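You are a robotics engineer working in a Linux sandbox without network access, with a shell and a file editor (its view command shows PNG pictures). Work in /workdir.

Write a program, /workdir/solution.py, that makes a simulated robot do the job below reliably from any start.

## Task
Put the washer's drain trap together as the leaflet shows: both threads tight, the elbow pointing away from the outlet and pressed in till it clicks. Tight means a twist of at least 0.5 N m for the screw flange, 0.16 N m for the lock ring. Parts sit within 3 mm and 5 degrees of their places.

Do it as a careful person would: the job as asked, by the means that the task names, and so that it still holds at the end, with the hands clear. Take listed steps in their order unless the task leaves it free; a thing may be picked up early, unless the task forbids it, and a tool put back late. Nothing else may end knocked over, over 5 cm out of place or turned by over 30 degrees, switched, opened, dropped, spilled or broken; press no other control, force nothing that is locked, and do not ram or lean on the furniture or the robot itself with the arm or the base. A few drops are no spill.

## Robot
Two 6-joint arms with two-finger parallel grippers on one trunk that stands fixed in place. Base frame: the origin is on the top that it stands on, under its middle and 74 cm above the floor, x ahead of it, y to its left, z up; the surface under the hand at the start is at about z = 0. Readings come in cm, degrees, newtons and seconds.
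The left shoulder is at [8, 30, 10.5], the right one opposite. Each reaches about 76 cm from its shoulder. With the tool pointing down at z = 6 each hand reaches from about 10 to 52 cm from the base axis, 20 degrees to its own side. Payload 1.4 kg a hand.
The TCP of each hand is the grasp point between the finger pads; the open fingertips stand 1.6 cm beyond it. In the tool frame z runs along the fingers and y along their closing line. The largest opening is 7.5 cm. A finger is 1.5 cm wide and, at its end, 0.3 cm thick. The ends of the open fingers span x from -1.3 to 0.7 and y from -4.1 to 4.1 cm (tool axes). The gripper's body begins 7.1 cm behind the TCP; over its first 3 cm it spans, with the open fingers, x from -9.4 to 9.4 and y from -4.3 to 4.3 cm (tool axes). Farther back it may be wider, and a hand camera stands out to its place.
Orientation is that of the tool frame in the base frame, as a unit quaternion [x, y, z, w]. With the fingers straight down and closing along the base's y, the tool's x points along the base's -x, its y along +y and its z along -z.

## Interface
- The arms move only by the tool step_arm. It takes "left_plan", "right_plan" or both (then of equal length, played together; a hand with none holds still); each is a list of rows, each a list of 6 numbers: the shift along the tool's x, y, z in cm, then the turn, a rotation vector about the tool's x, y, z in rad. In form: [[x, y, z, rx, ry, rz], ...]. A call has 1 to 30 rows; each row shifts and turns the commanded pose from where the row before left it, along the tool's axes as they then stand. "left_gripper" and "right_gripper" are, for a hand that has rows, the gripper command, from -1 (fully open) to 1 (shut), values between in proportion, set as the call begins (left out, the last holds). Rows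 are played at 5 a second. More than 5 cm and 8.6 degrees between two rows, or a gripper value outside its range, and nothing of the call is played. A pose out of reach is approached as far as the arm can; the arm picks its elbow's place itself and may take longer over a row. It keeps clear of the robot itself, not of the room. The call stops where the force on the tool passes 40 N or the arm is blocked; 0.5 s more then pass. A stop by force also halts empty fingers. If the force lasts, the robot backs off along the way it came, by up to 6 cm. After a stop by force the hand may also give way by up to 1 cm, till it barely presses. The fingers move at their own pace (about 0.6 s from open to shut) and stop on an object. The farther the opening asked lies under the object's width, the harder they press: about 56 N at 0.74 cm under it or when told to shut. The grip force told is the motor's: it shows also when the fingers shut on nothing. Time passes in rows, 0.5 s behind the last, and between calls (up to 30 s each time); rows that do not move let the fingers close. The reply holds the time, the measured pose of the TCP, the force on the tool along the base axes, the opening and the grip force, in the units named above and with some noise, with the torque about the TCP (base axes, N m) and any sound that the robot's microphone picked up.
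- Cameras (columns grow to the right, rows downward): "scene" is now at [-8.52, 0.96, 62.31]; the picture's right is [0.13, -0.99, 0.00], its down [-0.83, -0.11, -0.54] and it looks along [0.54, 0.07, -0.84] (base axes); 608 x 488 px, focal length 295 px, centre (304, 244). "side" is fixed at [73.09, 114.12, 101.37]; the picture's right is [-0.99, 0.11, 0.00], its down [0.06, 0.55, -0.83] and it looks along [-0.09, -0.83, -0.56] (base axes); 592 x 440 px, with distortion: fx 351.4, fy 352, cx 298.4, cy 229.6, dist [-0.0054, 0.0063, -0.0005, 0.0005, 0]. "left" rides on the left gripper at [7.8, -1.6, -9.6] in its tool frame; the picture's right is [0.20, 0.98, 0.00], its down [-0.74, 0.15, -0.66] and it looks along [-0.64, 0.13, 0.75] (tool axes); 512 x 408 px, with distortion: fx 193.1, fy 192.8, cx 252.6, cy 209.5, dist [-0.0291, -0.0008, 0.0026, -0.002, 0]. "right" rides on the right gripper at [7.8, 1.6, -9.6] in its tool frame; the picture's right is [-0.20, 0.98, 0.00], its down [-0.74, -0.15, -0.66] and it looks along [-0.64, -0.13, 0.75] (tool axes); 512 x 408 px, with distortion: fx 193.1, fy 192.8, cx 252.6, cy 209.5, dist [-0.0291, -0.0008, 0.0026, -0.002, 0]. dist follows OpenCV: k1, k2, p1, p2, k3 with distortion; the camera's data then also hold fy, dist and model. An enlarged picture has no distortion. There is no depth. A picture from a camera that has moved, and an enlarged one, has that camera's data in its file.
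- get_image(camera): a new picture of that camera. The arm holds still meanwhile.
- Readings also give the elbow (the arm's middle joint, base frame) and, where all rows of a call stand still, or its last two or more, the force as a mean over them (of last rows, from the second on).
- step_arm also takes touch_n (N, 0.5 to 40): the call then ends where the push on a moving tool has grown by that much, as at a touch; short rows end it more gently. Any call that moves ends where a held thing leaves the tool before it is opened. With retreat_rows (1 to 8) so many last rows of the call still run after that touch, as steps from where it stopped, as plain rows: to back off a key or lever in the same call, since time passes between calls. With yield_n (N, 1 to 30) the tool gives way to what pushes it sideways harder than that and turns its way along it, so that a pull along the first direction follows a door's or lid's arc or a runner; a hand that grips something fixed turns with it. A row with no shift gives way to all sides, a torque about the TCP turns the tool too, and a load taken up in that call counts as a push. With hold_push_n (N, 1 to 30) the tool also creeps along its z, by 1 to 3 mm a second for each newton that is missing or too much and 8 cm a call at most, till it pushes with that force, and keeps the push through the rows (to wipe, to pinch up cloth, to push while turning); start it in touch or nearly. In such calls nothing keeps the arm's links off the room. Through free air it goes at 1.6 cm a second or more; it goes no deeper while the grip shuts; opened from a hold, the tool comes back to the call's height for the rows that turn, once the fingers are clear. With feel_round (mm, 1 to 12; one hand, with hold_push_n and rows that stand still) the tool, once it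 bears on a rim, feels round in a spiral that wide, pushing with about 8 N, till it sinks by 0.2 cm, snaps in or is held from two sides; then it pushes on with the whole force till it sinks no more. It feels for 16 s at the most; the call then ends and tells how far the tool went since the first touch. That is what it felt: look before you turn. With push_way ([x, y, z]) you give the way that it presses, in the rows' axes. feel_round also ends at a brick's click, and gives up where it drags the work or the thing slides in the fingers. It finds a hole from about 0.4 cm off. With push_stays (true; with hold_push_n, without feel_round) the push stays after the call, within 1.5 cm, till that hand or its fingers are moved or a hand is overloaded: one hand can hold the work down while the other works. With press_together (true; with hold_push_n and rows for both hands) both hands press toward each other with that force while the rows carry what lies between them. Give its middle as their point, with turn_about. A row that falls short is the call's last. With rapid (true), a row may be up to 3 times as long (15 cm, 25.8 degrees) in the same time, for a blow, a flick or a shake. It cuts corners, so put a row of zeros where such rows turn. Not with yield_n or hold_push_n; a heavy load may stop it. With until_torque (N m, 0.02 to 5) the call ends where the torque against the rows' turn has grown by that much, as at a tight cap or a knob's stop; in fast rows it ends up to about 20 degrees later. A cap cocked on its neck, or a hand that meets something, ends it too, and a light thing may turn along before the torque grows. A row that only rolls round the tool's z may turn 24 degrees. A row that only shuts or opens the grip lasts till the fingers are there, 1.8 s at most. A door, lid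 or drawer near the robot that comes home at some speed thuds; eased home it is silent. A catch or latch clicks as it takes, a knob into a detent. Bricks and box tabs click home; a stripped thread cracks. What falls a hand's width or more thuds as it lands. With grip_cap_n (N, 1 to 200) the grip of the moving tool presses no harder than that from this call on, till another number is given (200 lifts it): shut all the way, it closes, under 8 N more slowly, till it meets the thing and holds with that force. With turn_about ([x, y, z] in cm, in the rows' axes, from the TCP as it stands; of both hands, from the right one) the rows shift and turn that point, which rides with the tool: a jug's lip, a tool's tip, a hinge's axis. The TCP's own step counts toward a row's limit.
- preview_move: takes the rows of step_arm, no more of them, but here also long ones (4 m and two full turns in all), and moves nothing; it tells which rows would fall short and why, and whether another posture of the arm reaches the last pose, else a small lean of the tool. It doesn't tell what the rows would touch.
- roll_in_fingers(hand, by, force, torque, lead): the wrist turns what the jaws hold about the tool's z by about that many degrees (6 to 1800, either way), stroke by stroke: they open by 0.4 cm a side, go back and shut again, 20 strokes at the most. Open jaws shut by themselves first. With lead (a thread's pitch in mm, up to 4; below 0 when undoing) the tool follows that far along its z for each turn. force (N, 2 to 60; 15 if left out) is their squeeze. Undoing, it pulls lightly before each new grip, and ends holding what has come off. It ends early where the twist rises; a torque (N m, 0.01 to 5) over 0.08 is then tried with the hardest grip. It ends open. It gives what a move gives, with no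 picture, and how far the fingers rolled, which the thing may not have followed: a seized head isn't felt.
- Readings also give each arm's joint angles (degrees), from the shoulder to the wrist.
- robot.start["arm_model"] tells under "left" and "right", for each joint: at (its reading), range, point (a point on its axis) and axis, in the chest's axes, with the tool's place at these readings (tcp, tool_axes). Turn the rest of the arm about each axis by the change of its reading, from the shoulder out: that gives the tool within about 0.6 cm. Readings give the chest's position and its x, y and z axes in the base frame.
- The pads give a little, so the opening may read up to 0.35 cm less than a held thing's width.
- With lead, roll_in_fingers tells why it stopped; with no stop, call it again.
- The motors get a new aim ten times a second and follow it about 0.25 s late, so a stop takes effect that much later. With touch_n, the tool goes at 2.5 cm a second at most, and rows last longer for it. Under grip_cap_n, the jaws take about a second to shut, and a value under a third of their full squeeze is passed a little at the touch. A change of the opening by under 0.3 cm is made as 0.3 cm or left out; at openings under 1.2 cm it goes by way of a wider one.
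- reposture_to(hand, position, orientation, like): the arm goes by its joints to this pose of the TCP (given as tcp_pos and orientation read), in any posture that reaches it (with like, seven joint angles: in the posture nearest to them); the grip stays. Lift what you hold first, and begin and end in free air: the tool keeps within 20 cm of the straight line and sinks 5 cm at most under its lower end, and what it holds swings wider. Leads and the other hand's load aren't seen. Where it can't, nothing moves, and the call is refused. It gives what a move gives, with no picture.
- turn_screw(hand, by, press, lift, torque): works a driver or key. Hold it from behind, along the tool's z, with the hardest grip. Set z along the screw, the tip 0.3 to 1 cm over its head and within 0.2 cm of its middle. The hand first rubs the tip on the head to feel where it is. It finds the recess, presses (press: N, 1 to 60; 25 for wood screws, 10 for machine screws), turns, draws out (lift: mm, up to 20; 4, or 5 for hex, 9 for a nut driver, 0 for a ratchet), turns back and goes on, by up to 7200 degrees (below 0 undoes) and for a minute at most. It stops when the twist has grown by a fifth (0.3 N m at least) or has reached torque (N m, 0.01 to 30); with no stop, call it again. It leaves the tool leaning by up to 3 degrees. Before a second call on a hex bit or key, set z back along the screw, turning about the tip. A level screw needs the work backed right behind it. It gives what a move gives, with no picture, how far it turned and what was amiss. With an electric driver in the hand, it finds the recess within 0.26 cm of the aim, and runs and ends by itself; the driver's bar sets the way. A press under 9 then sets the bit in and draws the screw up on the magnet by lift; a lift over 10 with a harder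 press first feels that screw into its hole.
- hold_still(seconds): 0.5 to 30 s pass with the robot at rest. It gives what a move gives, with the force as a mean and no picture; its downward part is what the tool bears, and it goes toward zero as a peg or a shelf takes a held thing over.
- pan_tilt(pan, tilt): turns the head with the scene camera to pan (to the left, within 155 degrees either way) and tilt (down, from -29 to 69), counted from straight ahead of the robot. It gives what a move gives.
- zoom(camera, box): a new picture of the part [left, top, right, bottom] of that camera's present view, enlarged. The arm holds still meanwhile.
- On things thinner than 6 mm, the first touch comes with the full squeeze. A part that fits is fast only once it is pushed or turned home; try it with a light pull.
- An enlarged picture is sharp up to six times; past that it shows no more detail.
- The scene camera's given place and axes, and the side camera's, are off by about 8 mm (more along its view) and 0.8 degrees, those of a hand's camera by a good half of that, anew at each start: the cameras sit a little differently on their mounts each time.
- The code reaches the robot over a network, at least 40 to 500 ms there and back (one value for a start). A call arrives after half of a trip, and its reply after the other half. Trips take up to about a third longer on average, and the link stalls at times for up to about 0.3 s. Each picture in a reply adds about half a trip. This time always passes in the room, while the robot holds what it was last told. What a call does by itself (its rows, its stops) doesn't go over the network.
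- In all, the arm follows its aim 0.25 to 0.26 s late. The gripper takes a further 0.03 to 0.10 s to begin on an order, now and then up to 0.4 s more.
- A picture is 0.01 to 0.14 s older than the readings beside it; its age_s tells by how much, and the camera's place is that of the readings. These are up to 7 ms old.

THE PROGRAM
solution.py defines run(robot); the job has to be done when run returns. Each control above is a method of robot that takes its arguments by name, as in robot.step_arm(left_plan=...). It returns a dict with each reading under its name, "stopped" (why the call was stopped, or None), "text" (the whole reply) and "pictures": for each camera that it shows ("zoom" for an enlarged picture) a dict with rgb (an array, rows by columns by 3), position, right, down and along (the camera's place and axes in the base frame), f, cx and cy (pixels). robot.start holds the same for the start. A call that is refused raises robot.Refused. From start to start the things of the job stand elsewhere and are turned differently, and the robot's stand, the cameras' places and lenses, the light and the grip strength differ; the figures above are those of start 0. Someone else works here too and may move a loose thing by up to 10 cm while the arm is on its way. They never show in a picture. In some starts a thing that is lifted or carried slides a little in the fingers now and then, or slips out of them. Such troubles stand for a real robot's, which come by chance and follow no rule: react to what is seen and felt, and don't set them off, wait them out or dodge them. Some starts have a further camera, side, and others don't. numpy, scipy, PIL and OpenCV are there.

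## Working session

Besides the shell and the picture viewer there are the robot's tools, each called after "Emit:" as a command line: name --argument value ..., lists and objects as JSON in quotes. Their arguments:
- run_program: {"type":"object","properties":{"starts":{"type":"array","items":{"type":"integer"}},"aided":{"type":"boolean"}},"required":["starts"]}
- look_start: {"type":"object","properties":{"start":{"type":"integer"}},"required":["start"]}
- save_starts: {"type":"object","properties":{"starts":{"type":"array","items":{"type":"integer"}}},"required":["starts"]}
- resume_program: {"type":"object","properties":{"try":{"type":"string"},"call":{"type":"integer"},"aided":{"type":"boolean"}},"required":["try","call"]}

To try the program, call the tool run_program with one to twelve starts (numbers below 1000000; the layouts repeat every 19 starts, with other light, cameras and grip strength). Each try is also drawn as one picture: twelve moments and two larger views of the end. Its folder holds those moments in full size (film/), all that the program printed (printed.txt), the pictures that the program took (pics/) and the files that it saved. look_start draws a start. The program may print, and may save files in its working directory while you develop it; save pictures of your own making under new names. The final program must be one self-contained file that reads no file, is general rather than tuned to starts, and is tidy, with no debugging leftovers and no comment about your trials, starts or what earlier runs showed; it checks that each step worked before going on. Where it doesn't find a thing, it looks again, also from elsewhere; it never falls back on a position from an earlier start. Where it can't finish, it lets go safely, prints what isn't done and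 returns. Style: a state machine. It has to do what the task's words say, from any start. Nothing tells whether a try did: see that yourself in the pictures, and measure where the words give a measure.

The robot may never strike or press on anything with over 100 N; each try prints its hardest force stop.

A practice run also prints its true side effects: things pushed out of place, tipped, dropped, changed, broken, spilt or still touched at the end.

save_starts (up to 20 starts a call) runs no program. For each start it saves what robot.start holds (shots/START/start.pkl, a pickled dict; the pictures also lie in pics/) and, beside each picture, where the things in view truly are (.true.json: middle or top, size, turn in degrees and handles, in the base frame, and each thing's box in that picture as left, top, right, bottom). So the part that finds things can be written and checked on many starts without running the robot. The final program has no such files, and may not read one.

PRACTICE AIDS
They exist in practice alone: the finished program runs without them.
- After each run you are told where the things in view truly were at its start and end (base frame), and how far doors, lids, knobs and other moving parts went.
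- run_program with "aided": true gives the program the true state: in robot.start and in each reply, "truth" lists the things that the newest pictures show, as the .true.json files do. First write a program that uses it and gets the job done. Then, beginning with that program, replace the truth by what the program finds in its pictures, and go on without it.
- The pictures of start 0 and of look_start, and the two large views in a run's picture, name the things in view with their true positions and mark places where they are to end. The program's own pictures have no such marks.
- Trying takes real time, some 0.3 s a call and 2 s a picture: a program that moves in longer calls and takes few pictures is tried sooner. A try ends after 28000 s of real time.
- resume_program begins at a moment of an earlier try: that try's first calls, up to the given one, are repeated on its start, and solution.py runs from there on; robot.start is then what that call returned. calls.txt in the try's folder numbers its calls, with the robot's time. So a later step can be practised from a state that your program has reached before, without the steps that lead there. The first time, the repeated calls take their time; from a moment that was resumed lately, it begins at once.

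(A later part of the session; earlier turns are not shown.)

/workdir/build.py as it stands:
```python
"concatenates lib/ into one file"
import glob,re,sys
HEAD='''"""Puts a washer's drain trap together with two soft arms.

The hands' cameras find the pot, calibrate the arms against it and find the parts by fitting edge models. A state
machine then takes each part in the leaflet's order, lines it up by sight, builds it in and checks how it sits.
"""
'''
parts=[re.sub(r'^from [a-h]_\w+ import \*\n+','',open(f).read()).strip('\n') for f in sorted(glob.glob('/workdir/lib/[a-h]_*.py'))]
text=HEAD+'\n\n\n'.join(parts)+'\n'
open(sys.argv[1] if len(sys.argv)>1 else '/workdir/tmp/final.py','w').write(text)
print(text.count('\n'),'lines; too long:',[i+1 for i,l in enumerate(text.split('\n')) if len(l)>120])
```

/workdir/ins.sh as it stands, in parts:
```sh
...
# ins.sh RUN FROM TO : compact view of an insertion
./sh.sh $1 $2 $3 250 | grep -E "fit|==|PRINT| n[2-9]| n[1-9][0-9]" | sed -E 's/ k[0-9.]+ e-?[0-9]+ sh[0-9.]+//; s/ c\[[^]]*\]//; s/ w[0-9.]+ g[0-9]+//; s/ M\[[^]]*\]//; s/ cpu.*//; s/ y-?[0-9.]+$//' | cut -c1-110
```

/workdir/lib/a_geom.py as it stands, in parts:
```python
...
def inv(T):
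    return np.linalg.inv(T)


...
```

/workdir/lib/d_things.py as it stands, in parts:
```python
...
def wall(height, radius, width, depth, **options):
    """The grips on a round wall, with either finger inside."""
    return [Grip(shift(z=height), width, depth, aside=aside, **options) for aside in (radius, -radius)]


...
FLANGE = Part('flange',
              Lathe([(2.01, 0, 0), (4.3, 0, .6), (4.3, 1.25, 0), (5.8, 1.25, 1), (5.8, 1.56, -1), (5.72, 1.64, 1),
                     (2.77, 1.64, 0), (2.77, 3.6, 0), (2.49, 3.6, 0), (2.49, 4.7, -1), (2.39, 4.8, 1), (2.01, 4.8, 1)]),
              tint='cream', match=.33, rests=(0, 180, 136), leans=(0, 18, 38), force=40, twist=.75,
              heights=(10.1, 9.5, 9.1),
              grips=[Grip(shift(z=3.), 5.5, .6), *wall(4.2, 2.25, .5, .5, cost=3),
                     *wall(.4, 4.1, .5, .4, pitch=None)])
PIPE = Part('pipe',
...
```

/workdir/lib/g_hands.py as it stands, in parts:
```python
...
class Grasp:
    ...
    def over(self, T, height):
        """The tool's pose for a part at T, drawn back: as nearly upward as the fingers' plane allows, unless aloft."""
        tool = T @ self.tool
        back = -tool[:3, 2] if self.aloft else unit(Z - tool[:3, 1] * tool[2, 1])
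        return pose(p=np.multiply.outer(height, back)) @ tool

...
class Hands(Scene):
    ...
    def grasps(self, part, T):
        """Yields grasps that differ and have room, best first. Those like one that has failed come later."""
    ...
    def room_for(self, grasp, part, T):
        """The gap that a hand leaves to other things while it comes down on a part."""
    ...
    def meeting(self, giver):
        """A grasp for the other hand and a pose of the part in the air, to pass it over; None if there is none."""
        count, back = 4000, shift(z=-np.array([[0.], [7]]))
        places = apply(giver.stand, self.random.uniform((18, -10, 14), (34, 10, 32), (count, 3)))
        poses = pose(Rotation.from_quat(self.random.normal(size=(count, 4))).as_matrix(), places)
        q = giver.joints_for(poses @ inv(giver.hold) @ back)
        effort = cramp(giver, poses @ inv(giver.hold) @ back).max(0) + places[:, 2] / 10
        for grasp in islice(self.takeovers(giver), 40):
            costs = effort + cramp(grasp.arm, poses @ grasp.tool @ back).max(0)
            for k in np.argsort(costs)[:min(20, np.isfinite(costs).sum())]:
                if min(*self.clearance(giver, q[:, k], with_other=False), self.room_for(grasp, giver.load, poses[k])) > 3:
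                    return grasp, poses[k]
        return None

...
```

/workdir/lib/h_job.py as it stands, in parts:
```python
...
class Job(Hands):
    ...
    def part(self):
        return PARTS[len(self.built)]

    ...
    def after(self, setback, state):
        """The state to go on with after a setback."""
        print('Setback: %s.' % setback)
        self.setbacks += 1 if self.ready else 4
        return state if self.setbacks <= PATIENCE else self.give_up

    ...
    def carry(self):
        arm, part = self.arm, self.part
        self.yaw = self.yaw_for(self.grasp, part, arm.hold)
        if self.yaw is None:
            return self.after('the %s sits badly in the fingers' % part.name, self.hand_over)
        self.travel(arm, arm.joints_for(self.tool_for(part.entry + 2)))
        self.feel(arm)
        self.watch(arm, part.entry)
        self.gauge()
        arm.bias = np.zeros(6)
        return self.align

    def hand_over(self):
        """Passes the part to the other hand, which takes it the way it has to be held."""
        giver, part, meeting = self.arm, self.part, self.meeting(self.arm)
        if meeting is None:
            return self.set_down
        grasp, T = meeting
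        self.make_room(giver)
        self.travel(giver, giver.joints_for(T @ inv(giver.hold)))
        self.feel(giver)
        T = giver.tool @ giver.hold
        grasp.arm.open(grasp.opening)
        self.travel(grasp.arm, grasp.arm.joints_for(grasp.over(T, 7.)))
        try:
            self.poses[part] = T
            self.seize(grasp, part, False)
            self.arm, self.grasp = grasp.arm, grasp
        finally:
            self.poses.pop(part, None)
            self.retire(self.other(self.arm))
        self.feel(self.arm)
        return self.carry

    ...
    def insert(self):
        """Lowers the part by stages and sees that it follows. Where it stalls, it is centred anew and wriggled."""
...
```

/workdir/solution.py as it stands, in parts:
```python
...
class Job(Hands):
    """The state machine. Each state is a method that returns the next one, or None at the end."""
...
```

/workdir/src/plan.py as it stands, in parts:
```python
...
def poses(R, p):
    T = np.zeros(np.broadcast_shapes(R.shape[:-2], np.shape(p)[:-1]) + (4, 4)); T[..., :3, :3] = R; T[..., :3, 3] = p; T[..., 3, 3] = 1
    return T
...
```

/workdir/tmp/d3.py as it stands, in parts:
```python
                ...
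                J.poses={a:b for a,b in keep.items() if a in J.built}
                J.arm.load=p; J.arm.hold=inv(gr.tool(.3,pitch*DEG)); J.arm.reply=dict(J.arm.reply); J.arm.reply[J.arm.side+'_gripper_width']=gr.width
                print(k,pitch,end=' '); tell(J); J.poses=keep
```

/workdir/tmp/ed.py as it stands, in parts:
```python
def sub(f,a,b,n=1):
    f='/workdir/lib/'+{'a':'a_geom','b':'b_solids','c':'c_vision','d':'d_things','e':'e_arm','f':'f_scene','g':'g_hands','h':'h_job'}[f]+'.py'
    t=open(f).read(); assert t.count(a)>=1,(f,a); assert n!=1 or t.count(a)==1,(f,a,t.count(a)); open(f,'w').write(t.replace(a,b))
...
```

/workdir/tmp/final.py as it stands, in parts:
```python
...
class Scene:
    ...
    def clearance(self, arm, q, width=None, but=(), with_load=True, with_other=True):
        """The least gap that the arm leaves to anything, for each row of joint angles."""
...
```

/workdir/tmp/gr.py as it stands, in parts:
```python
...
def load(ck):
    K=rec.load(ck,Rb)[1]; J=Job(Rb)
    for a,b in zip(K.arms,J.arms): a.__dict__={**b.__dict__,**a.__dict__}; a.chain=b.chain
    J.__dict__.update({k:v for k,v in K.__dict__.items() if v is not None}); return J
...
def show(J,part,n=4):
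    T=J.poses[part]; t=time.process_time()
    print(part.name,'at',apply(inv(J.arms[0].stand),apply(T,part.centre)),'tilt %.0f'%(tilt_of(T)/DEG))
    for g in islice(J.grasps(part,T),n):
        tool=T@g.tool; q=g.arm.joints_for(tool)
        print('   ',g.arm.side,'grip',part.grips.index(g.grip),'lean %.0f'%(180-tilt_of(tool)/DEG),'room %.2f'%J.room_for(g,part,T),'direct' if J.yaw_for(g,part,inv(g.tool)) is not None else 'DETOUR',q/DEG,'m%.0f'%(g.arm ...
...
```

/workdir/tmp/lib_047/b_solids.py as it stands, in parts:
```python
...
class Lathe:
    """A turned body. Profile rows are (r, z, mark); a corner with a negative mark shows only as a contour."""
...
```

```bash
cd /workdir && f(){ awk -v p="$2" '/^== /{on=($3==p && $4=="hand_over"); if(on)n++} on&&n>=2&&n<=3{print}' runs/048_start$1/out.txt | sed -E 's/ from\([^)]*\)//; s/  +/ /g; s/ M\[[^]]*\]//; s/ cpu.*//; s/ e-?[0-9]+ sh[0-9.]+//; s/ c\[[^]]*\]//' | grep -vE "n[0-9]+ tool.*" | cut -c1-135; }; f 87 bush; echo; f 86 elbow; echo; grep -E -B22 "did not take the lock ring" runs/048_start86/out.txt | grep -E "==|fit|cap|PRINT" | sed -E 's/ from\([^)]*\)//; s/  +/ /g; s/ M\[[^]]*\]//' | cut -c1-150; grep -E "^== .*(carry|align)" runs/048_start8[67]/out.txt | wc -l
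```

```text
== #170 bush hand_over
 #174 fit bush v1 s0.34 k0.44 (-2.71 -1.55 28.48 t87.1@-124 y-107) TRUE [-2.4 -3.2 28.3] t90 y151.0
 #174 fit bush v1 s0.36 k0.42 (-2.85 -1.46 28.56 t86.5@-124 y-106) TRUE [-2.4 -3.2 28.3] t90 y151.0
 #175 r n1 open2.6 tool(-12.44 -33.11 28.27 t138.9@-22 y-20) w2.62 g0 F[-0.7 -1.8 -3.3] 
 #177 fit bush v1 s0.18 k0.46 (-2.02 -2.13 28.54 t87.3@-120 y-103) TRUE [-2.4 -3.3 28.6] t90 y147.0
 #177 fit bush v1 s0.26 k0.59 (-2.13 -1.75 28.74 t88.1@-110 y-94) TRUE [-2.4 -3.3 28.6] t90 y147.0
 #179 r n1 open4.2 tool(-5.53 -11.07 26.46 t72.0@62 y44) w4.22 g0 F[-0.8 -1.8 -0.2] 
PRINT Setback: the right arm cannot reach.
 at trace:246 < glide:253 < retire:334 < hand_over:158
== #182 bush hand_over
 #185 fit bush v1 s0.30 k0.52 (-10.42 8.19 30.92 t91.4@-114 y-97) TRUE [-9.6 6.8 30.4] t97 y-157.0
 #185 fit bush v1 s0.21 k0.32 (-9.87 8.10 30.75 t102.6@-105 y-87) TRUE [-9.6 6.8 30.4] t97 y-157.0
 #186 r n1 open2.6 tool(-11.82 -33.26 27.89 t140.3@-21 y-20) w2.72 g0 F[ 0.2 1.6 -1.9] 
 #188 fit bush v1 s0.16 k0.54 (-9.11 8.60 30.73 t94.5@-111 y-94) TRUE [-9.5 6.8 30.2] t97 y-154.0
 #188 fit bush v1 s0.40 k0.64 (-9.43 9.08 31.13 t87.1@-95 y-78) TRUE [-9.5 6.8 30.2] t97 y-154.0
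 #190 fit bush v1 s0.22 k0.52 (-9.97 9.12 31.14 t88.9@-94 y-78) TRUE [-9.5 6.9 30.2] t97 y-154.0
 #190 fit bush v1 s0.25 k0.54 (-10.02 9.44 31.54 t90.5@-94 y-78) TRUE [-9.5 6.9 30.2] t97 y-154.0
 #205 r n1 open4.3 tool(-7.86 5.98 30.88 t71.0@92 y75) w4.32 g0 F[ 0.4 -0.8 0. ] 
PRINT Setback: the right hand lost what it held.
 at send:195 < send:20 < settle:275 < seize:298 < hand_over:154

== #951 elbow hand_over
 #954 fit elbow v1 s0.53 k0.61 (-12.10 -5.98 19.08 t101.8@84 y-154) TRUE [-13.6 -2.8 19.6] t102 y166.0
 #955 l n1 open4.7 tool(-12.25 39.07 28.79 t136.7@20 y17) w4.60 g0 F[ 0.8 -1.6 -0.7] 
 #957 fit elbow v1 s0.45 k0.44 (-12.29 -6.19 19.08 t103.5@82 y-156) TRUE [-13.6 -2.8 19.6] t102 y166.0
 #959 fit elbow v1 s0.46 k0.46 (-12.34 -6.21 19.03 t103.4@81 y-158) TRUE [-13.6 -2.8 19.6] t102 y166.0
 #977 l n4 open0.0 {'grip_cap_n': 40} tool(-13.83 -0.05 19.86 t94.1@-99 y-39) w2.91 g39 F[ 0. -1.9 0. ] 
 #979 r n1 open4.3 tool(-12.42 -5.85 19.09 t111.5@72 y-158) w4.35 g0 F[ 0.4 0.1 -2.4] 
 #981 fit elbow v1 s0.44 k0.44 (-12.01 -6.20 18.88 t100.3@86 y-151) TRUE [-13.6 -2.9 19.5] t102 y166.0
== #981 elbow hand_over
 #985 fit elbow v1 s0.50 k0.68 (-3.65 -3.29 21.83 t26.9@108 y31) TRUE [-2.2 -0.7 24.2] t29 y28.0
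 #986 r n1 open4.7 tool(-12.75 -33.51 30.01 t132.8@-21 y-23) w4.65 g0 F[-1.4 -0.1 -3.1] 
 #988 fit elbow v1 s0.47 k0.41 (-3.67 -3.03 21.77 t28.3@106 y29) TRUE [-2.2 -0.7 24.2] t29 y28.0
 #990 fit elbow v1 s0.44 k0.30 (-3.60 -3.03 21.70 t28.5@105 y29) TRUE [-2.2 -0.7 24.2] t29 y28.0
 #1001 r n4 open0.0 {'grip_cap_n': 40} tool(-4.22 -1.41 25.09 t99.5@25 y-3) w3.00 g34 F[-1.2 -2.6 0. ] 
 #1003 l n1 open4.5 tool(-1.48 1.28 26.45 t135.3@-79 y174) w4.50 g0 F[-2.4 1.6 -1.9] 
 #1005 fit elbow v1 s0.46 k0.29 (-3.47 -2.90 21.82 t28.1@106 y30) TRUE [-2.1 -0.6 24.2] t28 y28.0

 #173 fit lock ring v1 s0.29 k0.18 e2 sh1.00 (1.38 22.25 3.36 t73.4@-90 y0) c[ 1.39 20.62 3.85] TRUE [-21.7 11.5 1.7] t180 y-84.0
 #173 fit lock ring v1 s0.36 k0.28 e9 sh1.00 (1.81 22.17 3.32 t71.6@-90 y0) c[ 1.83 20.56 3.85] TRUE [-21.7 11.5 1.7] t180 y-84.0
 #175 fit lock ring v1 s0.23 k0.20 e-1 sh1.00 (1.53 22.74 3.10 t67.0@-90 y0) c[ 1.54 21.17 3.77] TRUE [-21.7 11.5 1.7] t180 y-84.0
 #175 fit lock ring v1 s0.41 k0.37 e12 sh0.99 (3.34 22.59 3.17 t62.1@-90 y0) c[ 3.35 21.09 3.96] TRUE [-21.7 11.5 1.7] t180 y-84.0
 #186 l n4 open0.0 {'grip_cap_n': 25} tool(3.39 21.71 4.90 t179.9@-164 y121) w5.07 g0 F[-1.3 0.5 -1.5] 
PRINT Setback: the fingers did not take the lock ring.
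47
```

```bash
cd /workdir/tmp && python - <<'E'
from ed import *
sub('h','''            return self.after('the %s sits badly in the fingers' % part.name, self.hand_over)
''','''            return self.after('the %s sits badly in the fingers' % part.name, self.change_grip)
''')
sub('h','''    def hand_over(self):
''','''    def change_grip(self):
        """A part that is upside down, or gains nothing by being set down, goes to the other hand. Not a black one,
        which the cameras can't tell from the hand that holds it."""
        upside_down = self.arm.hold[2, 2] > .4
        return self.hand_over if self.part.tint != 'black' and (upside_down or self.setbacks > 4) else self.set_down

    def hand_over(self):
''')
sub('d','''              Lathe([(2.01, 0, 0), (4.3, 0, .6), (4.3, 1.25, 0), (5.8, 1.25, 1), (5.8, 1.56, -1), (5.72, 1.64, 1),
                     (2.77, 1.64, 0), (2.77, 3.6, 0), (2.49, 3.6, 0), (2.49, 4.7, -1), (2.39, 4.8, 1), (2.01, 4.8, 1)]),
''','''              Lathe([(2.01, 1.2, 0), (3.75, 1.2, 0), (3.75, 0, 0), (4.3, 0, .6), (4.3, 1.25, 0), (5.8, 1.25, 1),
                     (5.8, 1.56, -1), (5.72, 1.64, 1), (2.77, 1.64, 0), (2.77, 3.6, 0), (2.49, 3.6, 0),
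                     (2.49, 4.7, -1), (2.39, 4.8, 1), (2.01, 4.8, 1)]),
''')
sub('d','*wall(.4, 4.1, .5, .4, pitch=None)','*wall(.3, 4.03, .55, .4, pitch=None)')
sub('g','''                if min(*self.clearance(giver, q[:, k], with_other=False), self.room_for(grasp, giver.load, poses[k])) > 3:
                    return grasp, poses[k]
''','''                room = self.clearance(giver, q[:, k], with_other=False).min()
                if min(room, self.room_for(grasp, giver.load, poses[k])) > 3:
                    return grasp, poses[k]
''')
sub('g','''        """The tool's pose for a part at T, drawn back: as nearly upward as the fingers' plane allows, unless aloft."""
''','''        """The tool's pose for a part at T, drawn straight back or as nearly upward as the fingers' plane allows."""
''')
E
cat > d4.py <<'E'
from gr import *
Refused=KeyError
print(FLANGE.centre,FLANGE.radius,len(FLANGE.skin))
J=load('../runs/047_start90/ck_0325_flange_pick.pkl'); p=J.part; T=J.poses[p]; show(J,p,2)
g=next(J.grasps(p,T),None)
if g:
    a=g.arm; del J.poses[p]; a.load,a.hold=p,inv(g.tool); a.reply=dict(a.reply); a.reply[a.side+'_gripper_width']=.55
    m=J.meeting(a); print('hold',a.hold[2,2],m and (p.grips.index(m[0].grip),m[1][:3,3]))
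for s in (87,88,89):
    J=load(sorted(glob.glob('../runs/047_start%d/ck_*_flange_pick.pkl'%s))[0]); show(J,J.part,1)
E
timeout 100 python d4.py; sed -n '/^class Lathe/,/^class Hull/p' ../lib/b_solids.py | head -70; python - <<'E'
import sys; sys.path.insert(0,'/workdir/tmp/lib_047')
from d_things import *
print('old',FLANGE.centre,FLANGE.radius,len(FLANGE.skin))
E
```

```text
[0.  0.  2.4] 6.0311677973672735 440
flange at [ 33.2 -12.4   3.2] tilt 179
    right grip 4 lean 56 room 1.88 DETOUR [ 23.5 -23.4 141.2   6.8  -5.7  -0.2] m20 [31.8  8.7 20.9 44.8 10.3] cpu1.8
    right grip 3 lean 55 room 1.77 DETOUR [ 40.5 -24.2 141.7   6.9   0.    3.8] m20 [25.9  5.2 15.4 37.5 10.2] cpu1.8
hold 0.573576436351046 (0, array([  0.7, -12.6,  22. ]))
flange at [ 28.3 -25.1   3.3] tilt 0
    right grip 0 lean 22 room 2.09 direct [ 15.7 -21.2 125.2  49.2   5.3  12.4] m34 [38.   4.5 19.5 47.7  3. ] cpu0.1
flange at [ 23.7 -25.8   3.4] tilt 0
    right grip 0 lean 22 room 2.22 direct [ 20.4 -30.5 130.4  62.3  13.8  35.4] m24 [37.3  4.2 15.2 44.2  3.5] cpu0.1
flange at [ 19.7 -33.4   3.4] tilt 10
    right grip 2 lean 28 room 3.32 direct [-32.4 -35.7 129.6  77.8 -26.5 -93.2] m19 [48.7  4.1 27.6 53.9  3.3] cpu0.3
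class Lathe:
    """A turned body. Profile rows are (r, z, mark); a corner with a negative mark shows only as a contour."""

    def __init__(self, profile):
        profile = np.array(profile, float)
        self.a, self.b, self.mark = profile[:, :2], np.roll(profile[:, :2], -1, 0), profile[:, 2]
        self.normal = unit(self.b - self.a)[:, ::-1] * [1, -1]
        self.length = norm(self.b - self.a)
        section = [a + t * (b - a) for a, b, n in zip(self.a, self.b, self.length)
                   for t in np.arange(0, 1, 1 / np.ceil(n / 1.2))]
        self.skin = self.revolve(np.array(section), 20)

    @staticmethod
    def revolve(section, count):
        return (turn(2, midpoints(count) * 2 * np.pi)[:, :, ::2] @ section.T).transpose(2, 0, 1).reshape(-1, 3)

    def circles(self, eye):
        count, marked = 56, self.mark != 0
        after, before = self.normal[marked], np.roll(self.normal, 1, 0)[marked]
        points = self.revolve(self.a[marked], count)
        faces = [((eye - points) * self.revolve(n, count)).sum(1) > 0 for n in (after, before)]
        mark = np.repeat(self.mark[marked], count)
        weights = np.where(faces[0] != faces[1], np.abs(mark), np.maximum(mark, 0) * faces[0])
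        return (points, unit(np.cross(Z, points)), self.revolve(unit(after + before), count),
                weights * 2 * np.pi * norm(points[:, :2]) / count)

    def flanks(self, eye, side):
        count, outer = 7, self.normal[:, 0] > .3
        at = (self.a[outer, None] + midpoints(count)[:, None] * (self.b - self.a)[outer, None]).reshape(-1, 2)
        n = np.repeat(self.normal[outer], count, 0)
        cos = (at[:, 0] - n[:, 1] * (eye[2] - at[:, 1]) / n[:, 0]) / max(norm(eye[:2]), 1e-6)
        out = turn(2, heading_of(eye) + side * np.arccos(np.clip(cos, -1, 1)))[:, :, 0]
        return (at[:, :1] * out + at[:, 1:] * Z, n[:, :1] * Z - n[:, 1:] * out, n[:, :1] * out + n[:, 1:] * Z,
                np.repeat(self.length[outer] / count, count) * (np.abs(cos) < 1))

    def edges(self, eye):
        return join([self.circles(eye), self.flanks(eye, 1), self.flanks(eye, -1)])

    def hits(self, eye, points):
        ray = points - eye
        (r0, z0), (dr, dz) = self.a.T, (self.b - self.a).T
        dz = np.where(np.abs(dz) < 1e-3, 1e-3, dz)
        radius, growth = r0 + dr / dz * (eye[2] - z0), ray[:, 2:] * dr / dz
        a = (ray[:, :2] ** 2).sum(1)[:, None] - growth ** 2 + 1e-12
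        b = (ray[:, :2] @ eye[:2])[:, None] - radius * growth
        square = b * b - a * (eye[:2] @ eye[:2] - radius ** 2)
        t = (-b + np.array([-1, 1])[:, None, None] * np.sqrt(np.abs(square))) / a
        along = (eye[2] + t * ray[:, 2:] - z0) / dz
        return np.where((square > 0) & (along >= 0) & (along <= 1) & (t > 0), t, np.inf).min((0, 2))

    def gap(self, points):
        p, side = np.c_[norm(points[:, :2]), points[:, 2]][:, None] - self.a, self.b - self.a
        t = np.clip((p * side).sum(2) / self.length ** 2, 0, 1)
        crossed = ((p[..., 1] > 0) != (p[..., 1] > side[:, 1])) & ((p * self.normal).sum(2) * side[:, 1] < 0)
        return norm(p - t[..., None] * side).min(1) * np.where(crossed.sum(1) % 2, -1, 1)


class Hull:
old [0.  0.  2.4] 6.0311677973672735 420
```

```bash
cd /workdir && python build.py /workdir/solution.py && python -c "import solution; print(solution.Job.change_grip, solution.islice)" && cp solution.py tmp/solution_049.py && rm -rf tmp/lib_049 && cp -r lib tmp/lib_049 && grep -nE "harness|truth|open\(.*'[rw]" solution.py; head -30 solution.py
```

```text
2292 lines; too long: []
<function Job.change_grip at 0x7f28f3ca8900> <class 'itertools.islice'>
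"""Puts a washer's drain trap together with two soft arms.

The hands' cameras find the pot, calibrate the arms against it and find the parts by fitting edge models. A state
machine then takes each part in the leaflet's order, lines it up by sight, builds it in and checks how it sits.
"""
import re
from bisect import insort
from contextlib import suppress
from dataclasses import dataclass, replace
from itertools import compress, islice, product
from operator import itemgetter

import cv2
import numpy as np
from numpy.lib.stride_tricks import sliding_window_view
from scipy.optimize import least_squares
from scipy.spatial import ConvexHull
from scipy.spatial.transform import Rotation

# Lengths are in cm, angles in rad, poses are 4 x 4 matrices.
DEG = np.pi / 180
X, Y, Z = np.eye(3)


# ---------------------------------------------------------------------------------------------------------- geometry

def norm(v):
    return np.linalg.norm(v, axis=-1)
```

Emit:
run_program --starts '[99,100,101,102,103,104,105,106,107,108,109,110]' --aided false

```text
start 99: the program ran to its end; ended at 1112 s after 740 calls; force stops 0; side effects: none; picture: runs/049_start99/film.png
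truly, at the start (base frame, cm): water seal cup middle [45.6, -21.8, 3.7], turned 144.0 degrees; flange gasket middle [40.0, 13.0, 2.4], turned -90.0 degrees; odour pipe middle [46.8, -30.3, 5.6], turned -95.0 degrees; lint basket middle [17.3, -4.3, 2.7], turned -130.0 degrees; rubber bush middle [21.4, 3.2, 2.0], turned 67.0 degrees; screw flange middle [25.3, -30.7, 3.3], turned -132.0 degrees; lock ring middle [19.8, 12.1, 2.4], turned 103.0 degrees; hose elbow middle [15.5, -15.3, 1.7], turned 100.0 degrees; trap pot middle [36.5, -7.4, 5.5], turned -90.0 degrees; trap board middle [34.5, -8.0, 1.5], turned -90.0 degrees; trap leaflet middle [62.2, -15.6, 13.3], turned -88.0 degrees; yellow t-shirt middle [35.0, -63.1, 0.2], its own corners (two of the hem, then the upper outer ends) [[51.7, -40.0, 0.2], [18.4, -40.0, 0.2], [9.8, -74.6, 0.3], [60.2, -74.6, 0.3]], the middle of its top edge [35.0, -83.4, 0.2], 100% lying open; clip-on peg middle [27.0, 31.0, -29.5], turned -180.0 degrees
truly, at the end (base frame, cm): water seal cup middle [36.7, -8.0, 6.3], turned 122.0 degrees; flange gasket middle [36.6, -8.1, 10.0], turned -70.0 degrees; odour pipe middle [36.6, -8.1, 10.0], turned -59.0 degrees; lint basket middle [36.6, -8.0, 13.7], turned -164.0 degrees; rubber bush middle [36.6, -8.1, 16.1], turned 25.0 degrees; screw flange middle [36.6, -8.1, 11.5], turned -66.0 degrees; lock ring middle [36.6, -8.1, 14.7], turned -13.0 degrees; hose elbow middle [36.6, -10.2, 18.2], turned -90.0 degrees; yellow t-shirt middle [35.0, -63.1, 0.2], its own corners (two of the hem, then the upper outer ends) [[51.7, -40.0, 0.2], [18.4, -40.0, 0.2], [9.8, -74.6, 0.3], [60.2, -74.6, 0.3]], the middle of its top edge [35.0, -83.4, 0.2], 100% lying open; trap pot middle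 [36.6, -7.5, 5.5], turned -90.0 degrees; trap board middle [34.5, -8.0, 1.5], turned -90.0 degrees
Setback: the fingers did not get round the lock ring.
Setback: the fingers did not get round the lock ring.
The drain trap is put together.

start 100: the program ran to its end; ended at 1193 s after 760 calls; force stops 0; side effects: none; picture: runs/049_start100/film.png
truly, at the start (base frame, cm): water seal cup middle [39.8, -15.1, 3.7], turned 97.0 degrees; flange gasket middle [40.0, 23.0, 2.4], turned -90.0 degrees; odour pipe middle [34.7, -23.4, 5.6], turned -24.0 degrees; lint basket middle [15.0, 6.5, 2.7], turned -61.0 degrees; rubber bush middle [13.2, 15.6, 1.1], turned 67.0 degrees; screw flange middle [21.5, -19.7, 3.3], turned -56.0 degrees; lock ring middle [24.6, 22.8, 2.6], turned -175.0 degrees; hose elbow middle [20.5, -4.4, 2.5], turned 107.0 degrees; yellow t-shirt middle [35.0, -53.1, 0.2], its own corners (two of the hem, then the upper outer ends) [[51.7, -30.0, 0.2], [18.4, -30.0, 0.2], [9.8, -64.6, 0.3], [60.2, -64.6, 0.3]], the middle of its top edge [35.0, -73.4, 0.2], 100% lying open; trap pot middle [36.5, 2.6, 5.5], turned -90.0 degrees; trap board middle [34.5, 2.0, 1.5], turned -90.0 degrees; trap leaflet middle [62.7, 8.8, 13.3], turned -91.0 degrees; folded green t-shirt middle [65.9, 12.5, -14.4], turned 1.0 degrees; clothes tray middle [65.6, 12.2, -16.7], turned -90.0 degrees
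truly, at the end (base frame, cm): water seal cup middle [36.5, 2.0, 6.3], turned 116.0 degrees; flange gasket middle [36.5, 2.0, 10.0], turned -56.0 degrees; odour pipe middle [36.5, 1.9, 10.0], turned 15.0 degrees; rubber bush middle [36.5, 2.0, 16.1], turned 59.0 degrees; screw flange middle [36.5, 2.0, 11.5], turned -10.0 degrees; lock ring middle [36.5, 2.0, 14.7], turned 96.0 degrees; hose elbow middle [36.5, -0.1, 18.2], turned -90.0 degrees; yellow t-shirt middle [35.0, -53.1, 0.2], its own corners (two of the hem, then the upper outer ends) [[51.7, -30.0, 0.2], [18.4, -30.0, 0.2], [9.8, -64.6, 0.3], [60.2, -64.6, 0.3]], the middle of its top edge [35.0, -73.4, 0.2], 100% lying open; trap pot middle [36.5, 2.6, 5.5], turned -91.0 degrees
Setback: the elbow sits badly in the fingers.
The drain trap is put together.

start 101: the program ran to its end; ended at 1112 s after 720 calls; force stops 0; side effects: none; picture: runs/049_start101/film.png
truly, at the start (base frame, cm): water seal cup middle [45.4, -16.1, 3.7], turned 148.0 degrees; flange gasket middle [40.0, 18.0, 2.4], turned -90.0 degrees; odour pipe middle [40.0, -25.3, 5.6], turned -175.0 degrees; lint basket middle [17.3, 11.3, 2.7], turned 132.0 degrees; rubber bush middle [13.0, 1.5, 1.1], turned -40.0 degrees; screw flange middle [28.0, -23.9, 3.3], turned 66.0 degrees; lock ring middle [28.7, 21.6, 2.6], turned 45.0 degrees; hose elbow middle [15.9, -9.0, 1.7], turned 153.0 degrees; trap pot middle [36.5, -2.4, 5.5], turned -90.0 degrees; trap board middle [34.5, -3.0, 1.5], turned -90.0 degrees; yellow t-shirt middle [35.0, -58.1, 0.2], its own corners (two of the hem, then the upper outer ends) [[51.7, -35.0, 0.2], [18.4, -35.0, 0.2], [9.8, -69.6, 0.3], [60.2, -69.6, 0.3]], the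 middle of its top edge [35.0, -78.4, 0.2], 100% lying open; trap leaflet middle [64.2, -8.1, 13.3], turned -88.0 degrees; clothes tray middle [65.6, 7.2, -16.7], turned -90.0 degrees
truly, at the end (base frame, cm): water seal cup middle [36.6, -3.0, 6.3], turned 167.0 degrees; flange gasket middle [36.4, -3.1, 10.0], turned -60.0 degrees; odour pipe middle [36.6, -3.1, 10.0], turned -155.0 degrees; lint basket middle [36.7, -3.1, 13.7], turned 88.0 degrees; rubber bush middle [36.5, -3.0, 16.1], turned -80.0 degrees; screw flange middle [36.5, -3.0, 11.5], turned 82.0 degrees; lock ring middle [36.5, -3.0, 14.7], turned -28.0 degrees; hose elbow middle [36.5, -5.1, 18.2], turned -90.0 degrees; yellow t-shirt middle [35.0, -58.1, 0.2], its own corners (two of the hem, then the upper outer ends) [[51.7, -35.0, 0.2], [18.4, -35.0, 0.2], [9.8, -69.6, 0.3], [60.2, -69.6, 0.3]], the middle of its top edge [35.0, -78.4, 0.2], 100% lying open
Setback: no way to take the elbow.
The drain trap is put together.

start 102: the program ran to its end; ended at 1194 s after 690 calls; force stops 0; side effects: none; picture: runs/049_start102/film.png
truly, at the start (base frame, cm): water seal cup middle [42.5, -12.5, 3.7], turned -90.0 degrees; flange gasket middle [40.0, 23.0, 2.4], turned -90.0 degrees; odour pipe middle [37.4, -19.7, 5.6], turned 107.0 degrees; lint basket middle [15.6, 3.6, 2.7], turned 140.0 degrees; rubber bush middle [24.5, 6.0, 2.0], turned -90.0 degrees; screw flange middle [26.3, -19.4, 3.3], turned 101.0 degrees; lock ring middle [26.4, 22.4, 2.6], turned -173.0 degrees; hose elbow middle [15.8, -5.0, 1.7], turned 168.0 degrees; yellow t-shirt middle [35.0, -53.1, 0.2], its own corners (two of the hem, then the upper outer ends) [[51.7, -30.0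, 0.2], [18.4, -30.0, 0.2], [9.8, -64.6, 0.3], [60.2, -64.6, 0.3]], the middle of its top edge [35.0, -73.4, 0.2], 100% lying open; trap pot middle [36.5, 2.6, 5.5], turned -90.0 degrees; trap board middle [34.5, 2.0, 1.5], turned -90.0 degrees; trap leaflet middle [65.4, -2.1, 13.3], turned -90.0 degrees
truly, at the end (base frame, cm): water seal cup middle [36.5, 1.9, 6.3], turned -69.0 degrees; flange gasket middle [36.5, 2.0, 10.0], turned -48.0 degrees; odour pipe middle [36.5, 2.0, 10.0], turned 138.0 degrees; lint basket middle [36.6, 2.1, 13.7], turned 158.0 degrees; rubber bush middle [36.6, 1.9, 16.1], turned -91.0 degrees; screw flange middle [36.6, 1.9, 11.5], turned 127.0 degrees; lock ring middle [36.6, 1.9, 14.7], turned 152.0 degrees; hose elbow middle [36.6, -0.2, 18.2], turned -88.0 degrees; yellow t-shirt middle [35.0, -53.1, 0.2], its own corners (two of the hem, then the upper outer ends) [[51.7, -30.0, 0.2], [18.4, -30.0, 0.2], [9.8, -64.6, 0.3], [60.2, -64.6, 0.3]], the middle of its top edge [35.0, -73.4, 0.2], 100% lying open; trap pot middle [36.6, 2.5, 5.5], turned -90.0 degrees
Setback: the fingers did not get round the gasket.
The drain trap is put together.

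start 103: the program ran to its end; ended at 1253 s after 726 calls; force stops 0; side effects: none; picture: runs/049_start103/film.png
truly, at the start (base frame, cm): water seal cup middle [45.8, -24.0, 3.7], turned 98.0 degrees; flange gasket middle [40.0, 18.0, 2.4], turned -90.0 degrees; odour pipe middle [32.9, -25.1, 5.6], turned 78.0 degrees; lint basket middle [10.3, 8.7, 2.7], turned 48.0 degrees; rubber bush middle [20.2, 0.6, 1.7], turned -112.0 degrees; screw flange middle [19.7, -26.3, 3.1], turned -156.0 degrees; lock ring middle [28.0, 23.7, 2.6], turned 41.0 degrees; hose elbow middle [24.5, -10.2, 3.9], turned -90.0 degrees; trap pot middle [36.5, -2.4, 5.5], turned -90.0 degrees; trap board middle [34.5, -3.0, 1.5], turned -90.0 degrees; yellow t-shirt middle [35.0, -58.1, 0.2], its own corners (two of the hem, then the upper outer ends) [[51.7, -35.0, 0.2], [18.4, -35.0, 0.2], [9.8, -69.6, 0.3], [60.2, -69.6, 0.3]], the middle of its top edge [35.0, -78.4, 0.2], 100% lying open; trap leaflet middle [61.5, 2.6, 13.3], turned -92.0 degrees
truly, at the end (base frame, cm): water seal cup middle [36.5, -2.9, 6.3], turned 96.0 degrees; flange gasket middle [36.4, -2.8, 10.0], turned -59.0 degrees; odour pipe middle [36.4, -3.0, 10.0], turned 118.0 degrees; lint basket middle [36.4, -2.9, 13.7], turned 56.0 degrees; rubber bush middle [36.5, -2.9, 16.1], turned 11.0 degrees; screw flange middle [36.5, -2.9, 11.5], turned -60.0 degrees; lock ring middle [36.5, -2.9, 14.7], turned -15.0 degrees; hose elbow middle [36.5, -5.0, 18.2], turned -90.0 degrees; yellow t-shirt middle [35.0, -58.1, 0.2], its own corners (two of the hem, then the upper outer ends) [[51.7, -35.0, 0.2], [18.4, -35.0, 0.2], [9.8, -69.6, 0.3], [60.2, -69.6, 0.3]], the middle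 of its top edge [35.0, -78.4, 0.2], 100% lying open
The drain trap is put together.

start 104: the program ran to its end; ended at 1315 s after 853 calls; force stops 0; side effects: none; picture: runs/049_start104/film.png
truly, at the start (base frame, cm): water seal cup middle [41.3, -8.2, 3.7], turned 158.0 degrees; flange gasket middle [40.0, 28.0, 2.4], turned -90.0 degrees; odour pipe middle [38.7, -18.4, 5.6], turned -153.0 degrees; lint basket middle [15.4, 22.0, 1.8], turned -118.0 degrees; rubber bush middle [13.5, 11.8, 1.1], turned 104.0 degrees; screw flange middle [23.9, -14.5, 3.3], turned -149.0 degrees; lock ring middle [20.1, 33.0, 2.4], turned -153.0 degrees; hose elbow middle [14.8, 2.6, 1.7], turned 170.0 degrees; yellow t-shirt middle [35.0, -48.1, 0.2], its own corners (two of the hem, then the upper outer ends) [[51.7, -25.0, 0.2], [18.4, -25.0, 0.2], [9.8, -59.6, 0.3], [60.2, -59.6, 0.3]], the middle of its top edge [35.0, -68.4, 0.2], 100% lying open; trap pot middle [36.5, 7.6, 5.5], turned -90.0 degrees; trap board middle [34.5, 7.0, 1.5], turned -90.0 degrees; trap leaflet middle [63.7, 7.8, 13.3], turned -86.0 degrees
truly, at the end (base frame, cm): water seal cup middle [36.5, 7.1, 6.3], turned 177.0 degrees; flange gasket middle [36.6, 6.9, 10.0], turned -10.0 degrees; odour pipe middle [36.5, 6.9, 10.0], turned -113.0 degrees; lint basket middle [36.6, 6.9, 13.7], turned -12.0 degrees; rubber bush middle [36.5, 7.0, 16.1], turned 105.0 degrees; screw flange middle [36.5, 7.0, 11.5], turned -134.0 degrees; lock ring middle [36.5, 7.0, 14.7], turned -178.0 degrees; hose elbow middle [36.5, 4.9, 18.2], turned -90.0 degrees; yellow t-shirt middle [35.0, -48.1, 0.2], its own corners (two of the hem, then the upper outer ends) [[51.7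, -25.0, 0.2], [18.4, -25.0, 0.2], [9.8, -59.6, 0.3], [60.2, -59.6, 0.3]], the middle of its top edge [35.0, -68.4, 0.2], 100% lying open; trap pot middle [36.5, 7.6, 5.5], turned -91.0 degrees; trap board middle [34.5, 7.0, 1.5], turned -90.0 degrees
Setback: the gasket is not in its place.
Setback: the basket sits badly in the fingers.
Setback: the basket sits badly in the fingers.
Setback: the lock ring is not seen in the fingers.
The drain trap is put together.

start 105: the program ran to its end; ended at 1065 s after 656 calls; force stops 0; side effects: none; picture: runs/049_start105/film.png
truly, at the start (base frame, cm): water seal cup middle [40.3, -18.4, 3.7], turned -52.0 degrees; flange gasket middle [40.0, 18.0, 2.4], turned -90.0 degrees; odour pipe middle [38.7, -27.5, 5.6], turned -151.0 degrees; lint basket middle [14.6, -1.5, 2.7], turned -119.0 degrees; rubber bush middle [24.1, 10.9, 2.0], turned -23.0 degrees; screw flange middle [25.0, -25.3, 3.3], turned 171.0 degrees; lock ring middle [25.8, 24.0, 2.6], turned 81.0 degrees; hose elbow middle [15.9, -11.9, 1.7], turned -113.0 degrees; trap pot middle [36.5, -2.4, 5.5], turned -90.0 degrees; trap board middle [34.5, -3.0, 1.5], turned -90.0 degrees; yellow t-shirt middle [35.0, -58.1, 0.2], its own corners (two of the hem, then the upper outer ends) [[51.7, -35.0, 0.2], [18.4, -35.0, 0.2], [9.8, -69.6, 0.3], [60.2, -69.6, 0.3]], the middle of its top edge [35.0, -78.4, 0.2], 100% lying open; trap leaflet middle [62.2, 3.6, 13.3], turned -90.0 degrees; clip-on peg jaw middle [26.1, 23.6, -30.7], turned to -0.0 degrees (shut 0.0, open 30.0)
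truly, at the end (base frame, cm): water seal cup middle [36.6, -3.0, 6.3], turned -43.0 degrees; flange gasket middle [36.5, -3.1, 10.0], turned -31.0 degrees; odour pipe middle [36.5, -3.1, 10.0], turned -113.0 degrees; lint basket middle [36.4, -3.1, 13.7], turned -88.0 degrees; rubber bush middle [36.5, -3.0, 16.1], turned -22.0 degrees; screw flange middle [36.5, -3.0, 11.5], turned -142.0 degrees; lock ring middle [36.5, -3.0, 14.7], turned -26.0 degrees; hose elbow middle [36.5, -5.1, 18.2], turned -90.0 degrees; yellow t-shirt middle [35.0, -58.1, 0.2], its own corners (two of the hem, then the upper outer ends) [[51.7, -35.0, 0.2], [18.4, -35.0, 0.2], [9.8, -69.6, 0.3], [60.2, -69.6, 0.3]], the middle of its top edge [35.0, -78.4, 0.2], 100% lying open
truly, parts that move: clip-on peg jaw turns from 0 (shut) to 30 (open) degrees: -0 at the start, -0 to -0 on the way, -0 at the end
The drain trap is put together.

start 106: the program ran to its end; ended at 1150 s after 714 calls; force stops 0; side effects: none; picture: runs/049_start106/film.png
truly, at the start (base frame, cm): water seal cup middle [42.5, -17.5, 3.7], turned -90.0 degrees; flange gasket middle [40.0, 18.0, 2.4], turned -90.0 degrees; odour pipe middle [42.9, -27.4, 5.6], turned -82.0 degrees; lint basket middle [12.7, -3.0, 2.7], turned 107.0 degrees; rubber bush middle [24.5, 1.0, 2.0], turned -90.0 degrees; screw flange middle [29.7, -24.8, 3.3], turned -166.0 degrees; lock ring middle [24.9, 19.2, 2.6], turned -19.0 degrees; hose elbow middle [17.6, -12.1, 1.9], turned 175.0 degrees; trap pot middle [36.5, -2.4, 5.5], turned -90.0 degrees; trap board middle [34.5, -3.0, 1.5], turned -90.0 degrees; yellow t-shirt middle [35.0, -58.1, 0.2], its own corners (two of the hem, then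 the upper outer ends) [[51.7, -35.0, 0.2], [18.4, -35.0, 0.2], [9.8, -69.6, 0.3], [60.2, -69.6, 0.3]], the middle of its top edge [35.0, -78.4, 0.2], 100% lying open; trap leaflet middle [64.2, -8.7, 13.3], turned -99.0 degrees
truly, at the end (base frame, cm): water seal cup middle [36.7, -3.1, 6.3], turned -71.0 degrees; flange gasket middle [36.6, -3.1, 10.0], turned -50.0 degrees; odour pipe middle [36.7, -3.0, 10.0], turned -44.0 degrees; lint basket middle [36.8, -3.0, 13.7], turned -137.0 degrees; rubber bush middle [36.6, -3.0, 16.1], turned -98.0 degrees; screw flange middle [36.6, -3.0, 11.5], turned -130.0 degrees; lock ring middle [36.6, -3.0, 14.7], turned -116.0 degrees; hose elbow middle [36.6, -5.1, 18.2], turned -90.0 degrees; yellow t-shirt middle [35.0, -58.1, 0.2], its own corners (two of the hem, then the upper outer ends) [[51.7, -35.0, 0.2], [18.4, -35.0, 0.2], [9.8, -69.6, 0.3], [60.2, -69.6, 0.3]], the middle of its top edge [35.0, -78.4, 0.2], 100% lying open; trap pot middle [36.6, -2.4, 5.5], turned -90.0 degrees; trap board middle [34.6, -3.0, 1.5], turned -90.0 degrees
Setback: no room for the fingers at the basket.
Setback: the bush caught on its way in.
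The drain trap is put together.

start 107: the program ran to its end; ended at 1319 s after 782 calls; force stops 0; side effects: none; picture: runs/049_start107/film.png
truly, at the start (base frame, cm): water seal cup middle [36.0, -21.2, 3.7], turned -75.0 degrees; flange gasket middle [35.0, 18.0, 2.4], turned -90.0 degrees; odour pipe middle [42.8, -30.2, 5.6], turned -32.0 degrees; lint basket middle [16.7, -0.1, 3.6], turned 34.0 degrees; rubber bush middle [7.8, 8.6, 1.1], turned -151.0 degrees; screw flange middle [23.5, -25.8, 3.3], turned -90.0 degrees; lock ring middle [15.0, 24.3, 2.4], turned -90.0 degrees; hose elbow middle [18.5, -13.1, 2.6], turned 141.0 degrees; trap pot middle [31.5, -2.4, 5.5], turned -90.0 degrees; trap board middle [29.5, -3.0, 1.5], turned -90.0 degrees; yellow t-shirt middle [30.0, -58.1, 0.2], its own corners (two of the hem, then the upper outer ends) [[46.7, -35.0, 0.2], [13.4, -35.0, 0.2], [4.8, -69.6, 0.3], [55.2, -69.6, 0.3]], the middle of its top edge [30.0, -78.4, 0.2], 100% lying open; trap leaflet middle [58.7, 0.7, 13.3], turned -85.0 degrees
truly, at the end (base frame, cm): water seal cup middle [31.5, -2.8, 6.3], turned -56.0 degrees; flange gasket middle [31.5, -2.9, 10.0], turned -29.0 degrees; odour pipe middle [31.5, -2.9, 10.0], turned 8.0 degrees; lint basket middle [31.5, -2.8, 13.7], turned 4.0 degrees; rubber bush middle [31.5, -2.9, 16.1], turned -138.0 degrees; screw flange middle [31.5, -2.9, 11.5], turned -72.0 degrees; lock ring middle [31.5, -2.9, 14.7], turned 127.0 degrees; hose elbow middle [31.5, -5.0, 18.2], turned -89.0 degrees; yellow t-shirt middle [30.0, -58.1, 0.2], its own corners (two of the hem, then the upper outer ends) [[46.7, -35.0, 0.2], [13.4, -35.0, 0.2], [4.8, -69.6, 0.3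], [55.2, -69.6, 0.3]], the middle of its top edge [30.0, -78.4, 0.2], 100% lying open; trap pot middle [31.5, -2.3, 5.5], turned -91.0 degrees; trap board middle [29.5, -2.9, 1.5], turned -90.0 degrees
Setback: the elbow sits badly in the fingers.
Setback: the right arm cannot reach.
Setback: the right arm cannot reach.
Setback: the elbow sits badly in the fingers.
The drain trap is put together.

start 108: the program ran to its end; ended at 1193 s after 765 calls; force stops 0; side effects: none; picture: runs/049_start108/film.png
truly, at the start (base frame, cm): water seal cup middle [44.6, -26.9, 3.7], turned 116.0 degrees; flange gasket middle [40.0, 8.0, 2.4], turned -90.0 degrees; odour pipe middle [40.1, -35.0, 5.6], turned -162.0 degrees; lint basket middle [16.4, -0.5, 2.7], turned 43.0 degrees; rubber bush middle [22.7, -10.8, 2.0], turned 151.0 degrees; screw flange middle [19.8, -33.5, 3.1], turned -92.0 degrees; lock ring middle [29.4, 13.4, 2.6], turned 163.0 degrees; hose elbow middle [15.8, -19.9, 1.7], turned -99.0 degrees; trap pot middle [36.5, -12.4, 5.5], turned -90.0 degrees; trap board middle [34.5, -13.0, 1.5], turned -90.0 degrees; trap leaflet middle [60.5, -9.5, 13.3], turned -88.0 degrees; yellow t-shirt middle [35.0, -68.1, 0.2], its own corners (two of the hem, then the upper outer ends) [[51.7, -45.0, 0.2], [18.4, -45.0, 0.2], [9.8, -79.6, 0.3], [60.2, -79.6, 0.3]], the middle of its top edge [35.0, -88.4, 0.2], 100% lying open
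truly, at the end (base frame, cm): water seal cup middle [36.6, -12.9, 6.3], turned 136.0 degrees; flange gasket middle [36.5, -13.0, 10.0], turned -141.0 degrees; odour pipe middle [36.5, -12.9, 10.0], turned -124.0 degrees; lint basket middle [36.6, -12.9, 13.7], turned 2.0 degrees; rubber bush middle [36.5, -13.0, 16.1], turned 125.0 degrees; screw flange middle [36.5, -13.0, 11.5], turned 29.0 degrees; lock ring middle [36.5, -13.0, 14.7], turned 101.0 degrees; hose elbow middle [36.5, -15.1, 18.2], turned -89.0 degrees; trap pot middle [36.5, -12.4, 5.5], turned -91.0 degrees; trap board middle [34.5, -13.0, 1.5], turned -90.0 degrees; yellow t-shirt middle [35.0, -68.1, 0.2], its own corners (two of the hem, then the upper outer ends) [[51.7, -45.0, 0.2], [18.4, -45.0, 0.2], [9.8, -79.6, 0.3], [60.2, -79.6, 0.3]], the middle of its top edge [35.0, -88.4, 0.2], 100% lying open
Setback: the elbow is not where it was.
Setback: the elbow sits badly in the fingers.
The drain trap is put together.

start 109: the program ran to its end; ended at 1070 s after 678 calls; force stops 0; side effects: none; picture: runs/049_start109/film.png
truly, at the start (base frame, cm): water seal cup middle [39.6, -7.2, 3.7], turned 122.0 degrees; flange gasket middle [35.0, 28.0, 2.4], turned -90.0 degrees; odour pipe middle [42.5, -20.3, 5.6], turned -90.0 degrees; lint basket middle [7.3, 15.1, 2.7], turned -136.0 degrees; rubber bush middle [9.7, 7.7, 1.1], turned -69.0 degrees; screw flange middle [23.5, -15.8, 3.3], turned -90.0 degrees; lock ring middle [22.8, 34.5, 2.6], turned -24.0 degrees; hose elbow middle [19.5, -0.2, 3.9], turned -90.0 degrees; yellow t-shirt middle [30.0, -48.1, 0.2], its own corners (two of the hem, then the upper outer ends) [[46.7, -25.0, 0.2],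 [13.4, -25.0, 0.2], [4.8, -59.6, 0.3], [55.2, -59.6, 0.3]], the middle of its top edge [30.0, -68.4, 0.2], 100% lying open; trap pot middle [31.5, 7.6, 5.5], turned -90.0 degrees; trap leaflet middle [60.1, 13.9, 13.3], turned -96.0 degrees; trap board middle [29.5, 7.0, 1.5], turned -90.0 degrees
truly, at the end (base frame, cm): water seal cup middle [31.6, 7.1, 6.3], turned 142.0 degrees; flange gasket middle [31.6, 7.0, 10.0], turned -19.0 degrees; odour pipe middle [31.5, 7.0, 10.0], turned -50.0 degrees; lint basket middle [31.5, 7.0, 13.7], turned -137.0 degrees; rubber bush middle [31.6, 7.0, 16.1], turned -11.0 degrees; screw flange middle [31.6, 7.0, 11.5], turned -65.0 degrees; lock ring middle [31.6, 7.0, 14.7], turned -53.0 degrees; hose elbow middle [31.5, 4.9, 18.2], turned -91.0 degrees; yellow t-shirt middle [30.0, -48.1, 0.2], its own corners (two of the hem, then the upper outer ends) [[46.7, -25.0, 0.2], [13.4, -25.0, 0.2], [4.8, -59.6, 0.3], [55.2, -59.6, 0.3]], the middle of its top edge [30.0, -68.4, 0.2], 100% lying open; trap pot middle [31.6, 7.6, 5.5], turned -91.0 degrees; trap board middle [29.5, 7.0, 1.5], turned -90.0 degrees
The drain trap is put together.

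start 110: the program ran to its end; ended at 1093 s after 696 calls; force stops 0; side effects: none; picture: runs/049_start110/film.png
truly, at the start (base frame, cm): water seal cup middle [42.5, -17.5, 3.7], turned -90.0 degrees; flange gasket middle [40.0, 18.0, 2.4], turned -90.0 degrees; odour pipe middle [47.0, -25.8, 5.6], turned 113.0 degrees; lint basket middle [12.1, 12.1, 2.7], turned 163.0 degrees; rubber bush middle [13.3, -1.6, 1.1], turned 34.0 degrees; screw flange middle [32.2, -21.5, 3.3], turned 177.0 degrees; lock ring middle [22.1, 17.6, 2.6], turned 155.0 degrees; hose elbow middle [19.5, -17.8, 2.3], turned -115.0 degrees; trap pot middle [36.5, -2.4, 5.5], turned -90.0 degrees; trap board middle [34.5, -3.0, 1.5], turned -90.0 degrees; yellow t-shirt middle [35.0, -58.1, 0.2], its own corners (two of the hem, then the upper outer ends) [[51.7, -35.0, 0.2], [18.4, -35.0, 0.2], [9.8, -69.6, 0.3], [60.2, -69.6, 0.3]], the middle of its top edge [35.0, -78.4, 0.2], 100% lying open; trap leaflet middle [65.6, -1.2, 13.3], turned -96.0 degrees
truly, at the end (base frame, cm): water seal cup middle [36.7, -2.9, 6.3], turned -72.0 degrees; flange gasket middle [36.5, -3.0, 10.0], turned -49.0 degrees; odour pipe middle [36.7, -2.9, 10.0], turned 154.0 degrees; lint basket middle [36.7, -3.0, 13.7], turned 122.0 degrees; rubber bush middle [36.6, -2.9, 16.1], turned -16.0 degrees; screw flange middle [36.6, -2.9, 11.5], turned -168.0 degrees; lock ring middle [36.6, -2.9, 14.7], turned 60.0 degrees; hose elbow middle [36.6, -5.0, 18.2], turned -89.0 degrees; yellow t-shirt middle [35.0, -58.1, 0.2], its own corners (two of the hem, then the upper outer ends) [[51.7, -35.0, 0.2], [18.4, -35.0, 0.2], [9.8, -69.6, 0.3], [60.2, -69.6, 0.3]], the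 middle of its top edge [35.0, -78.4, 0.2], 100% lying open
Setback: the fingers did not get round the lock ring.
The drain trap is put together.
```

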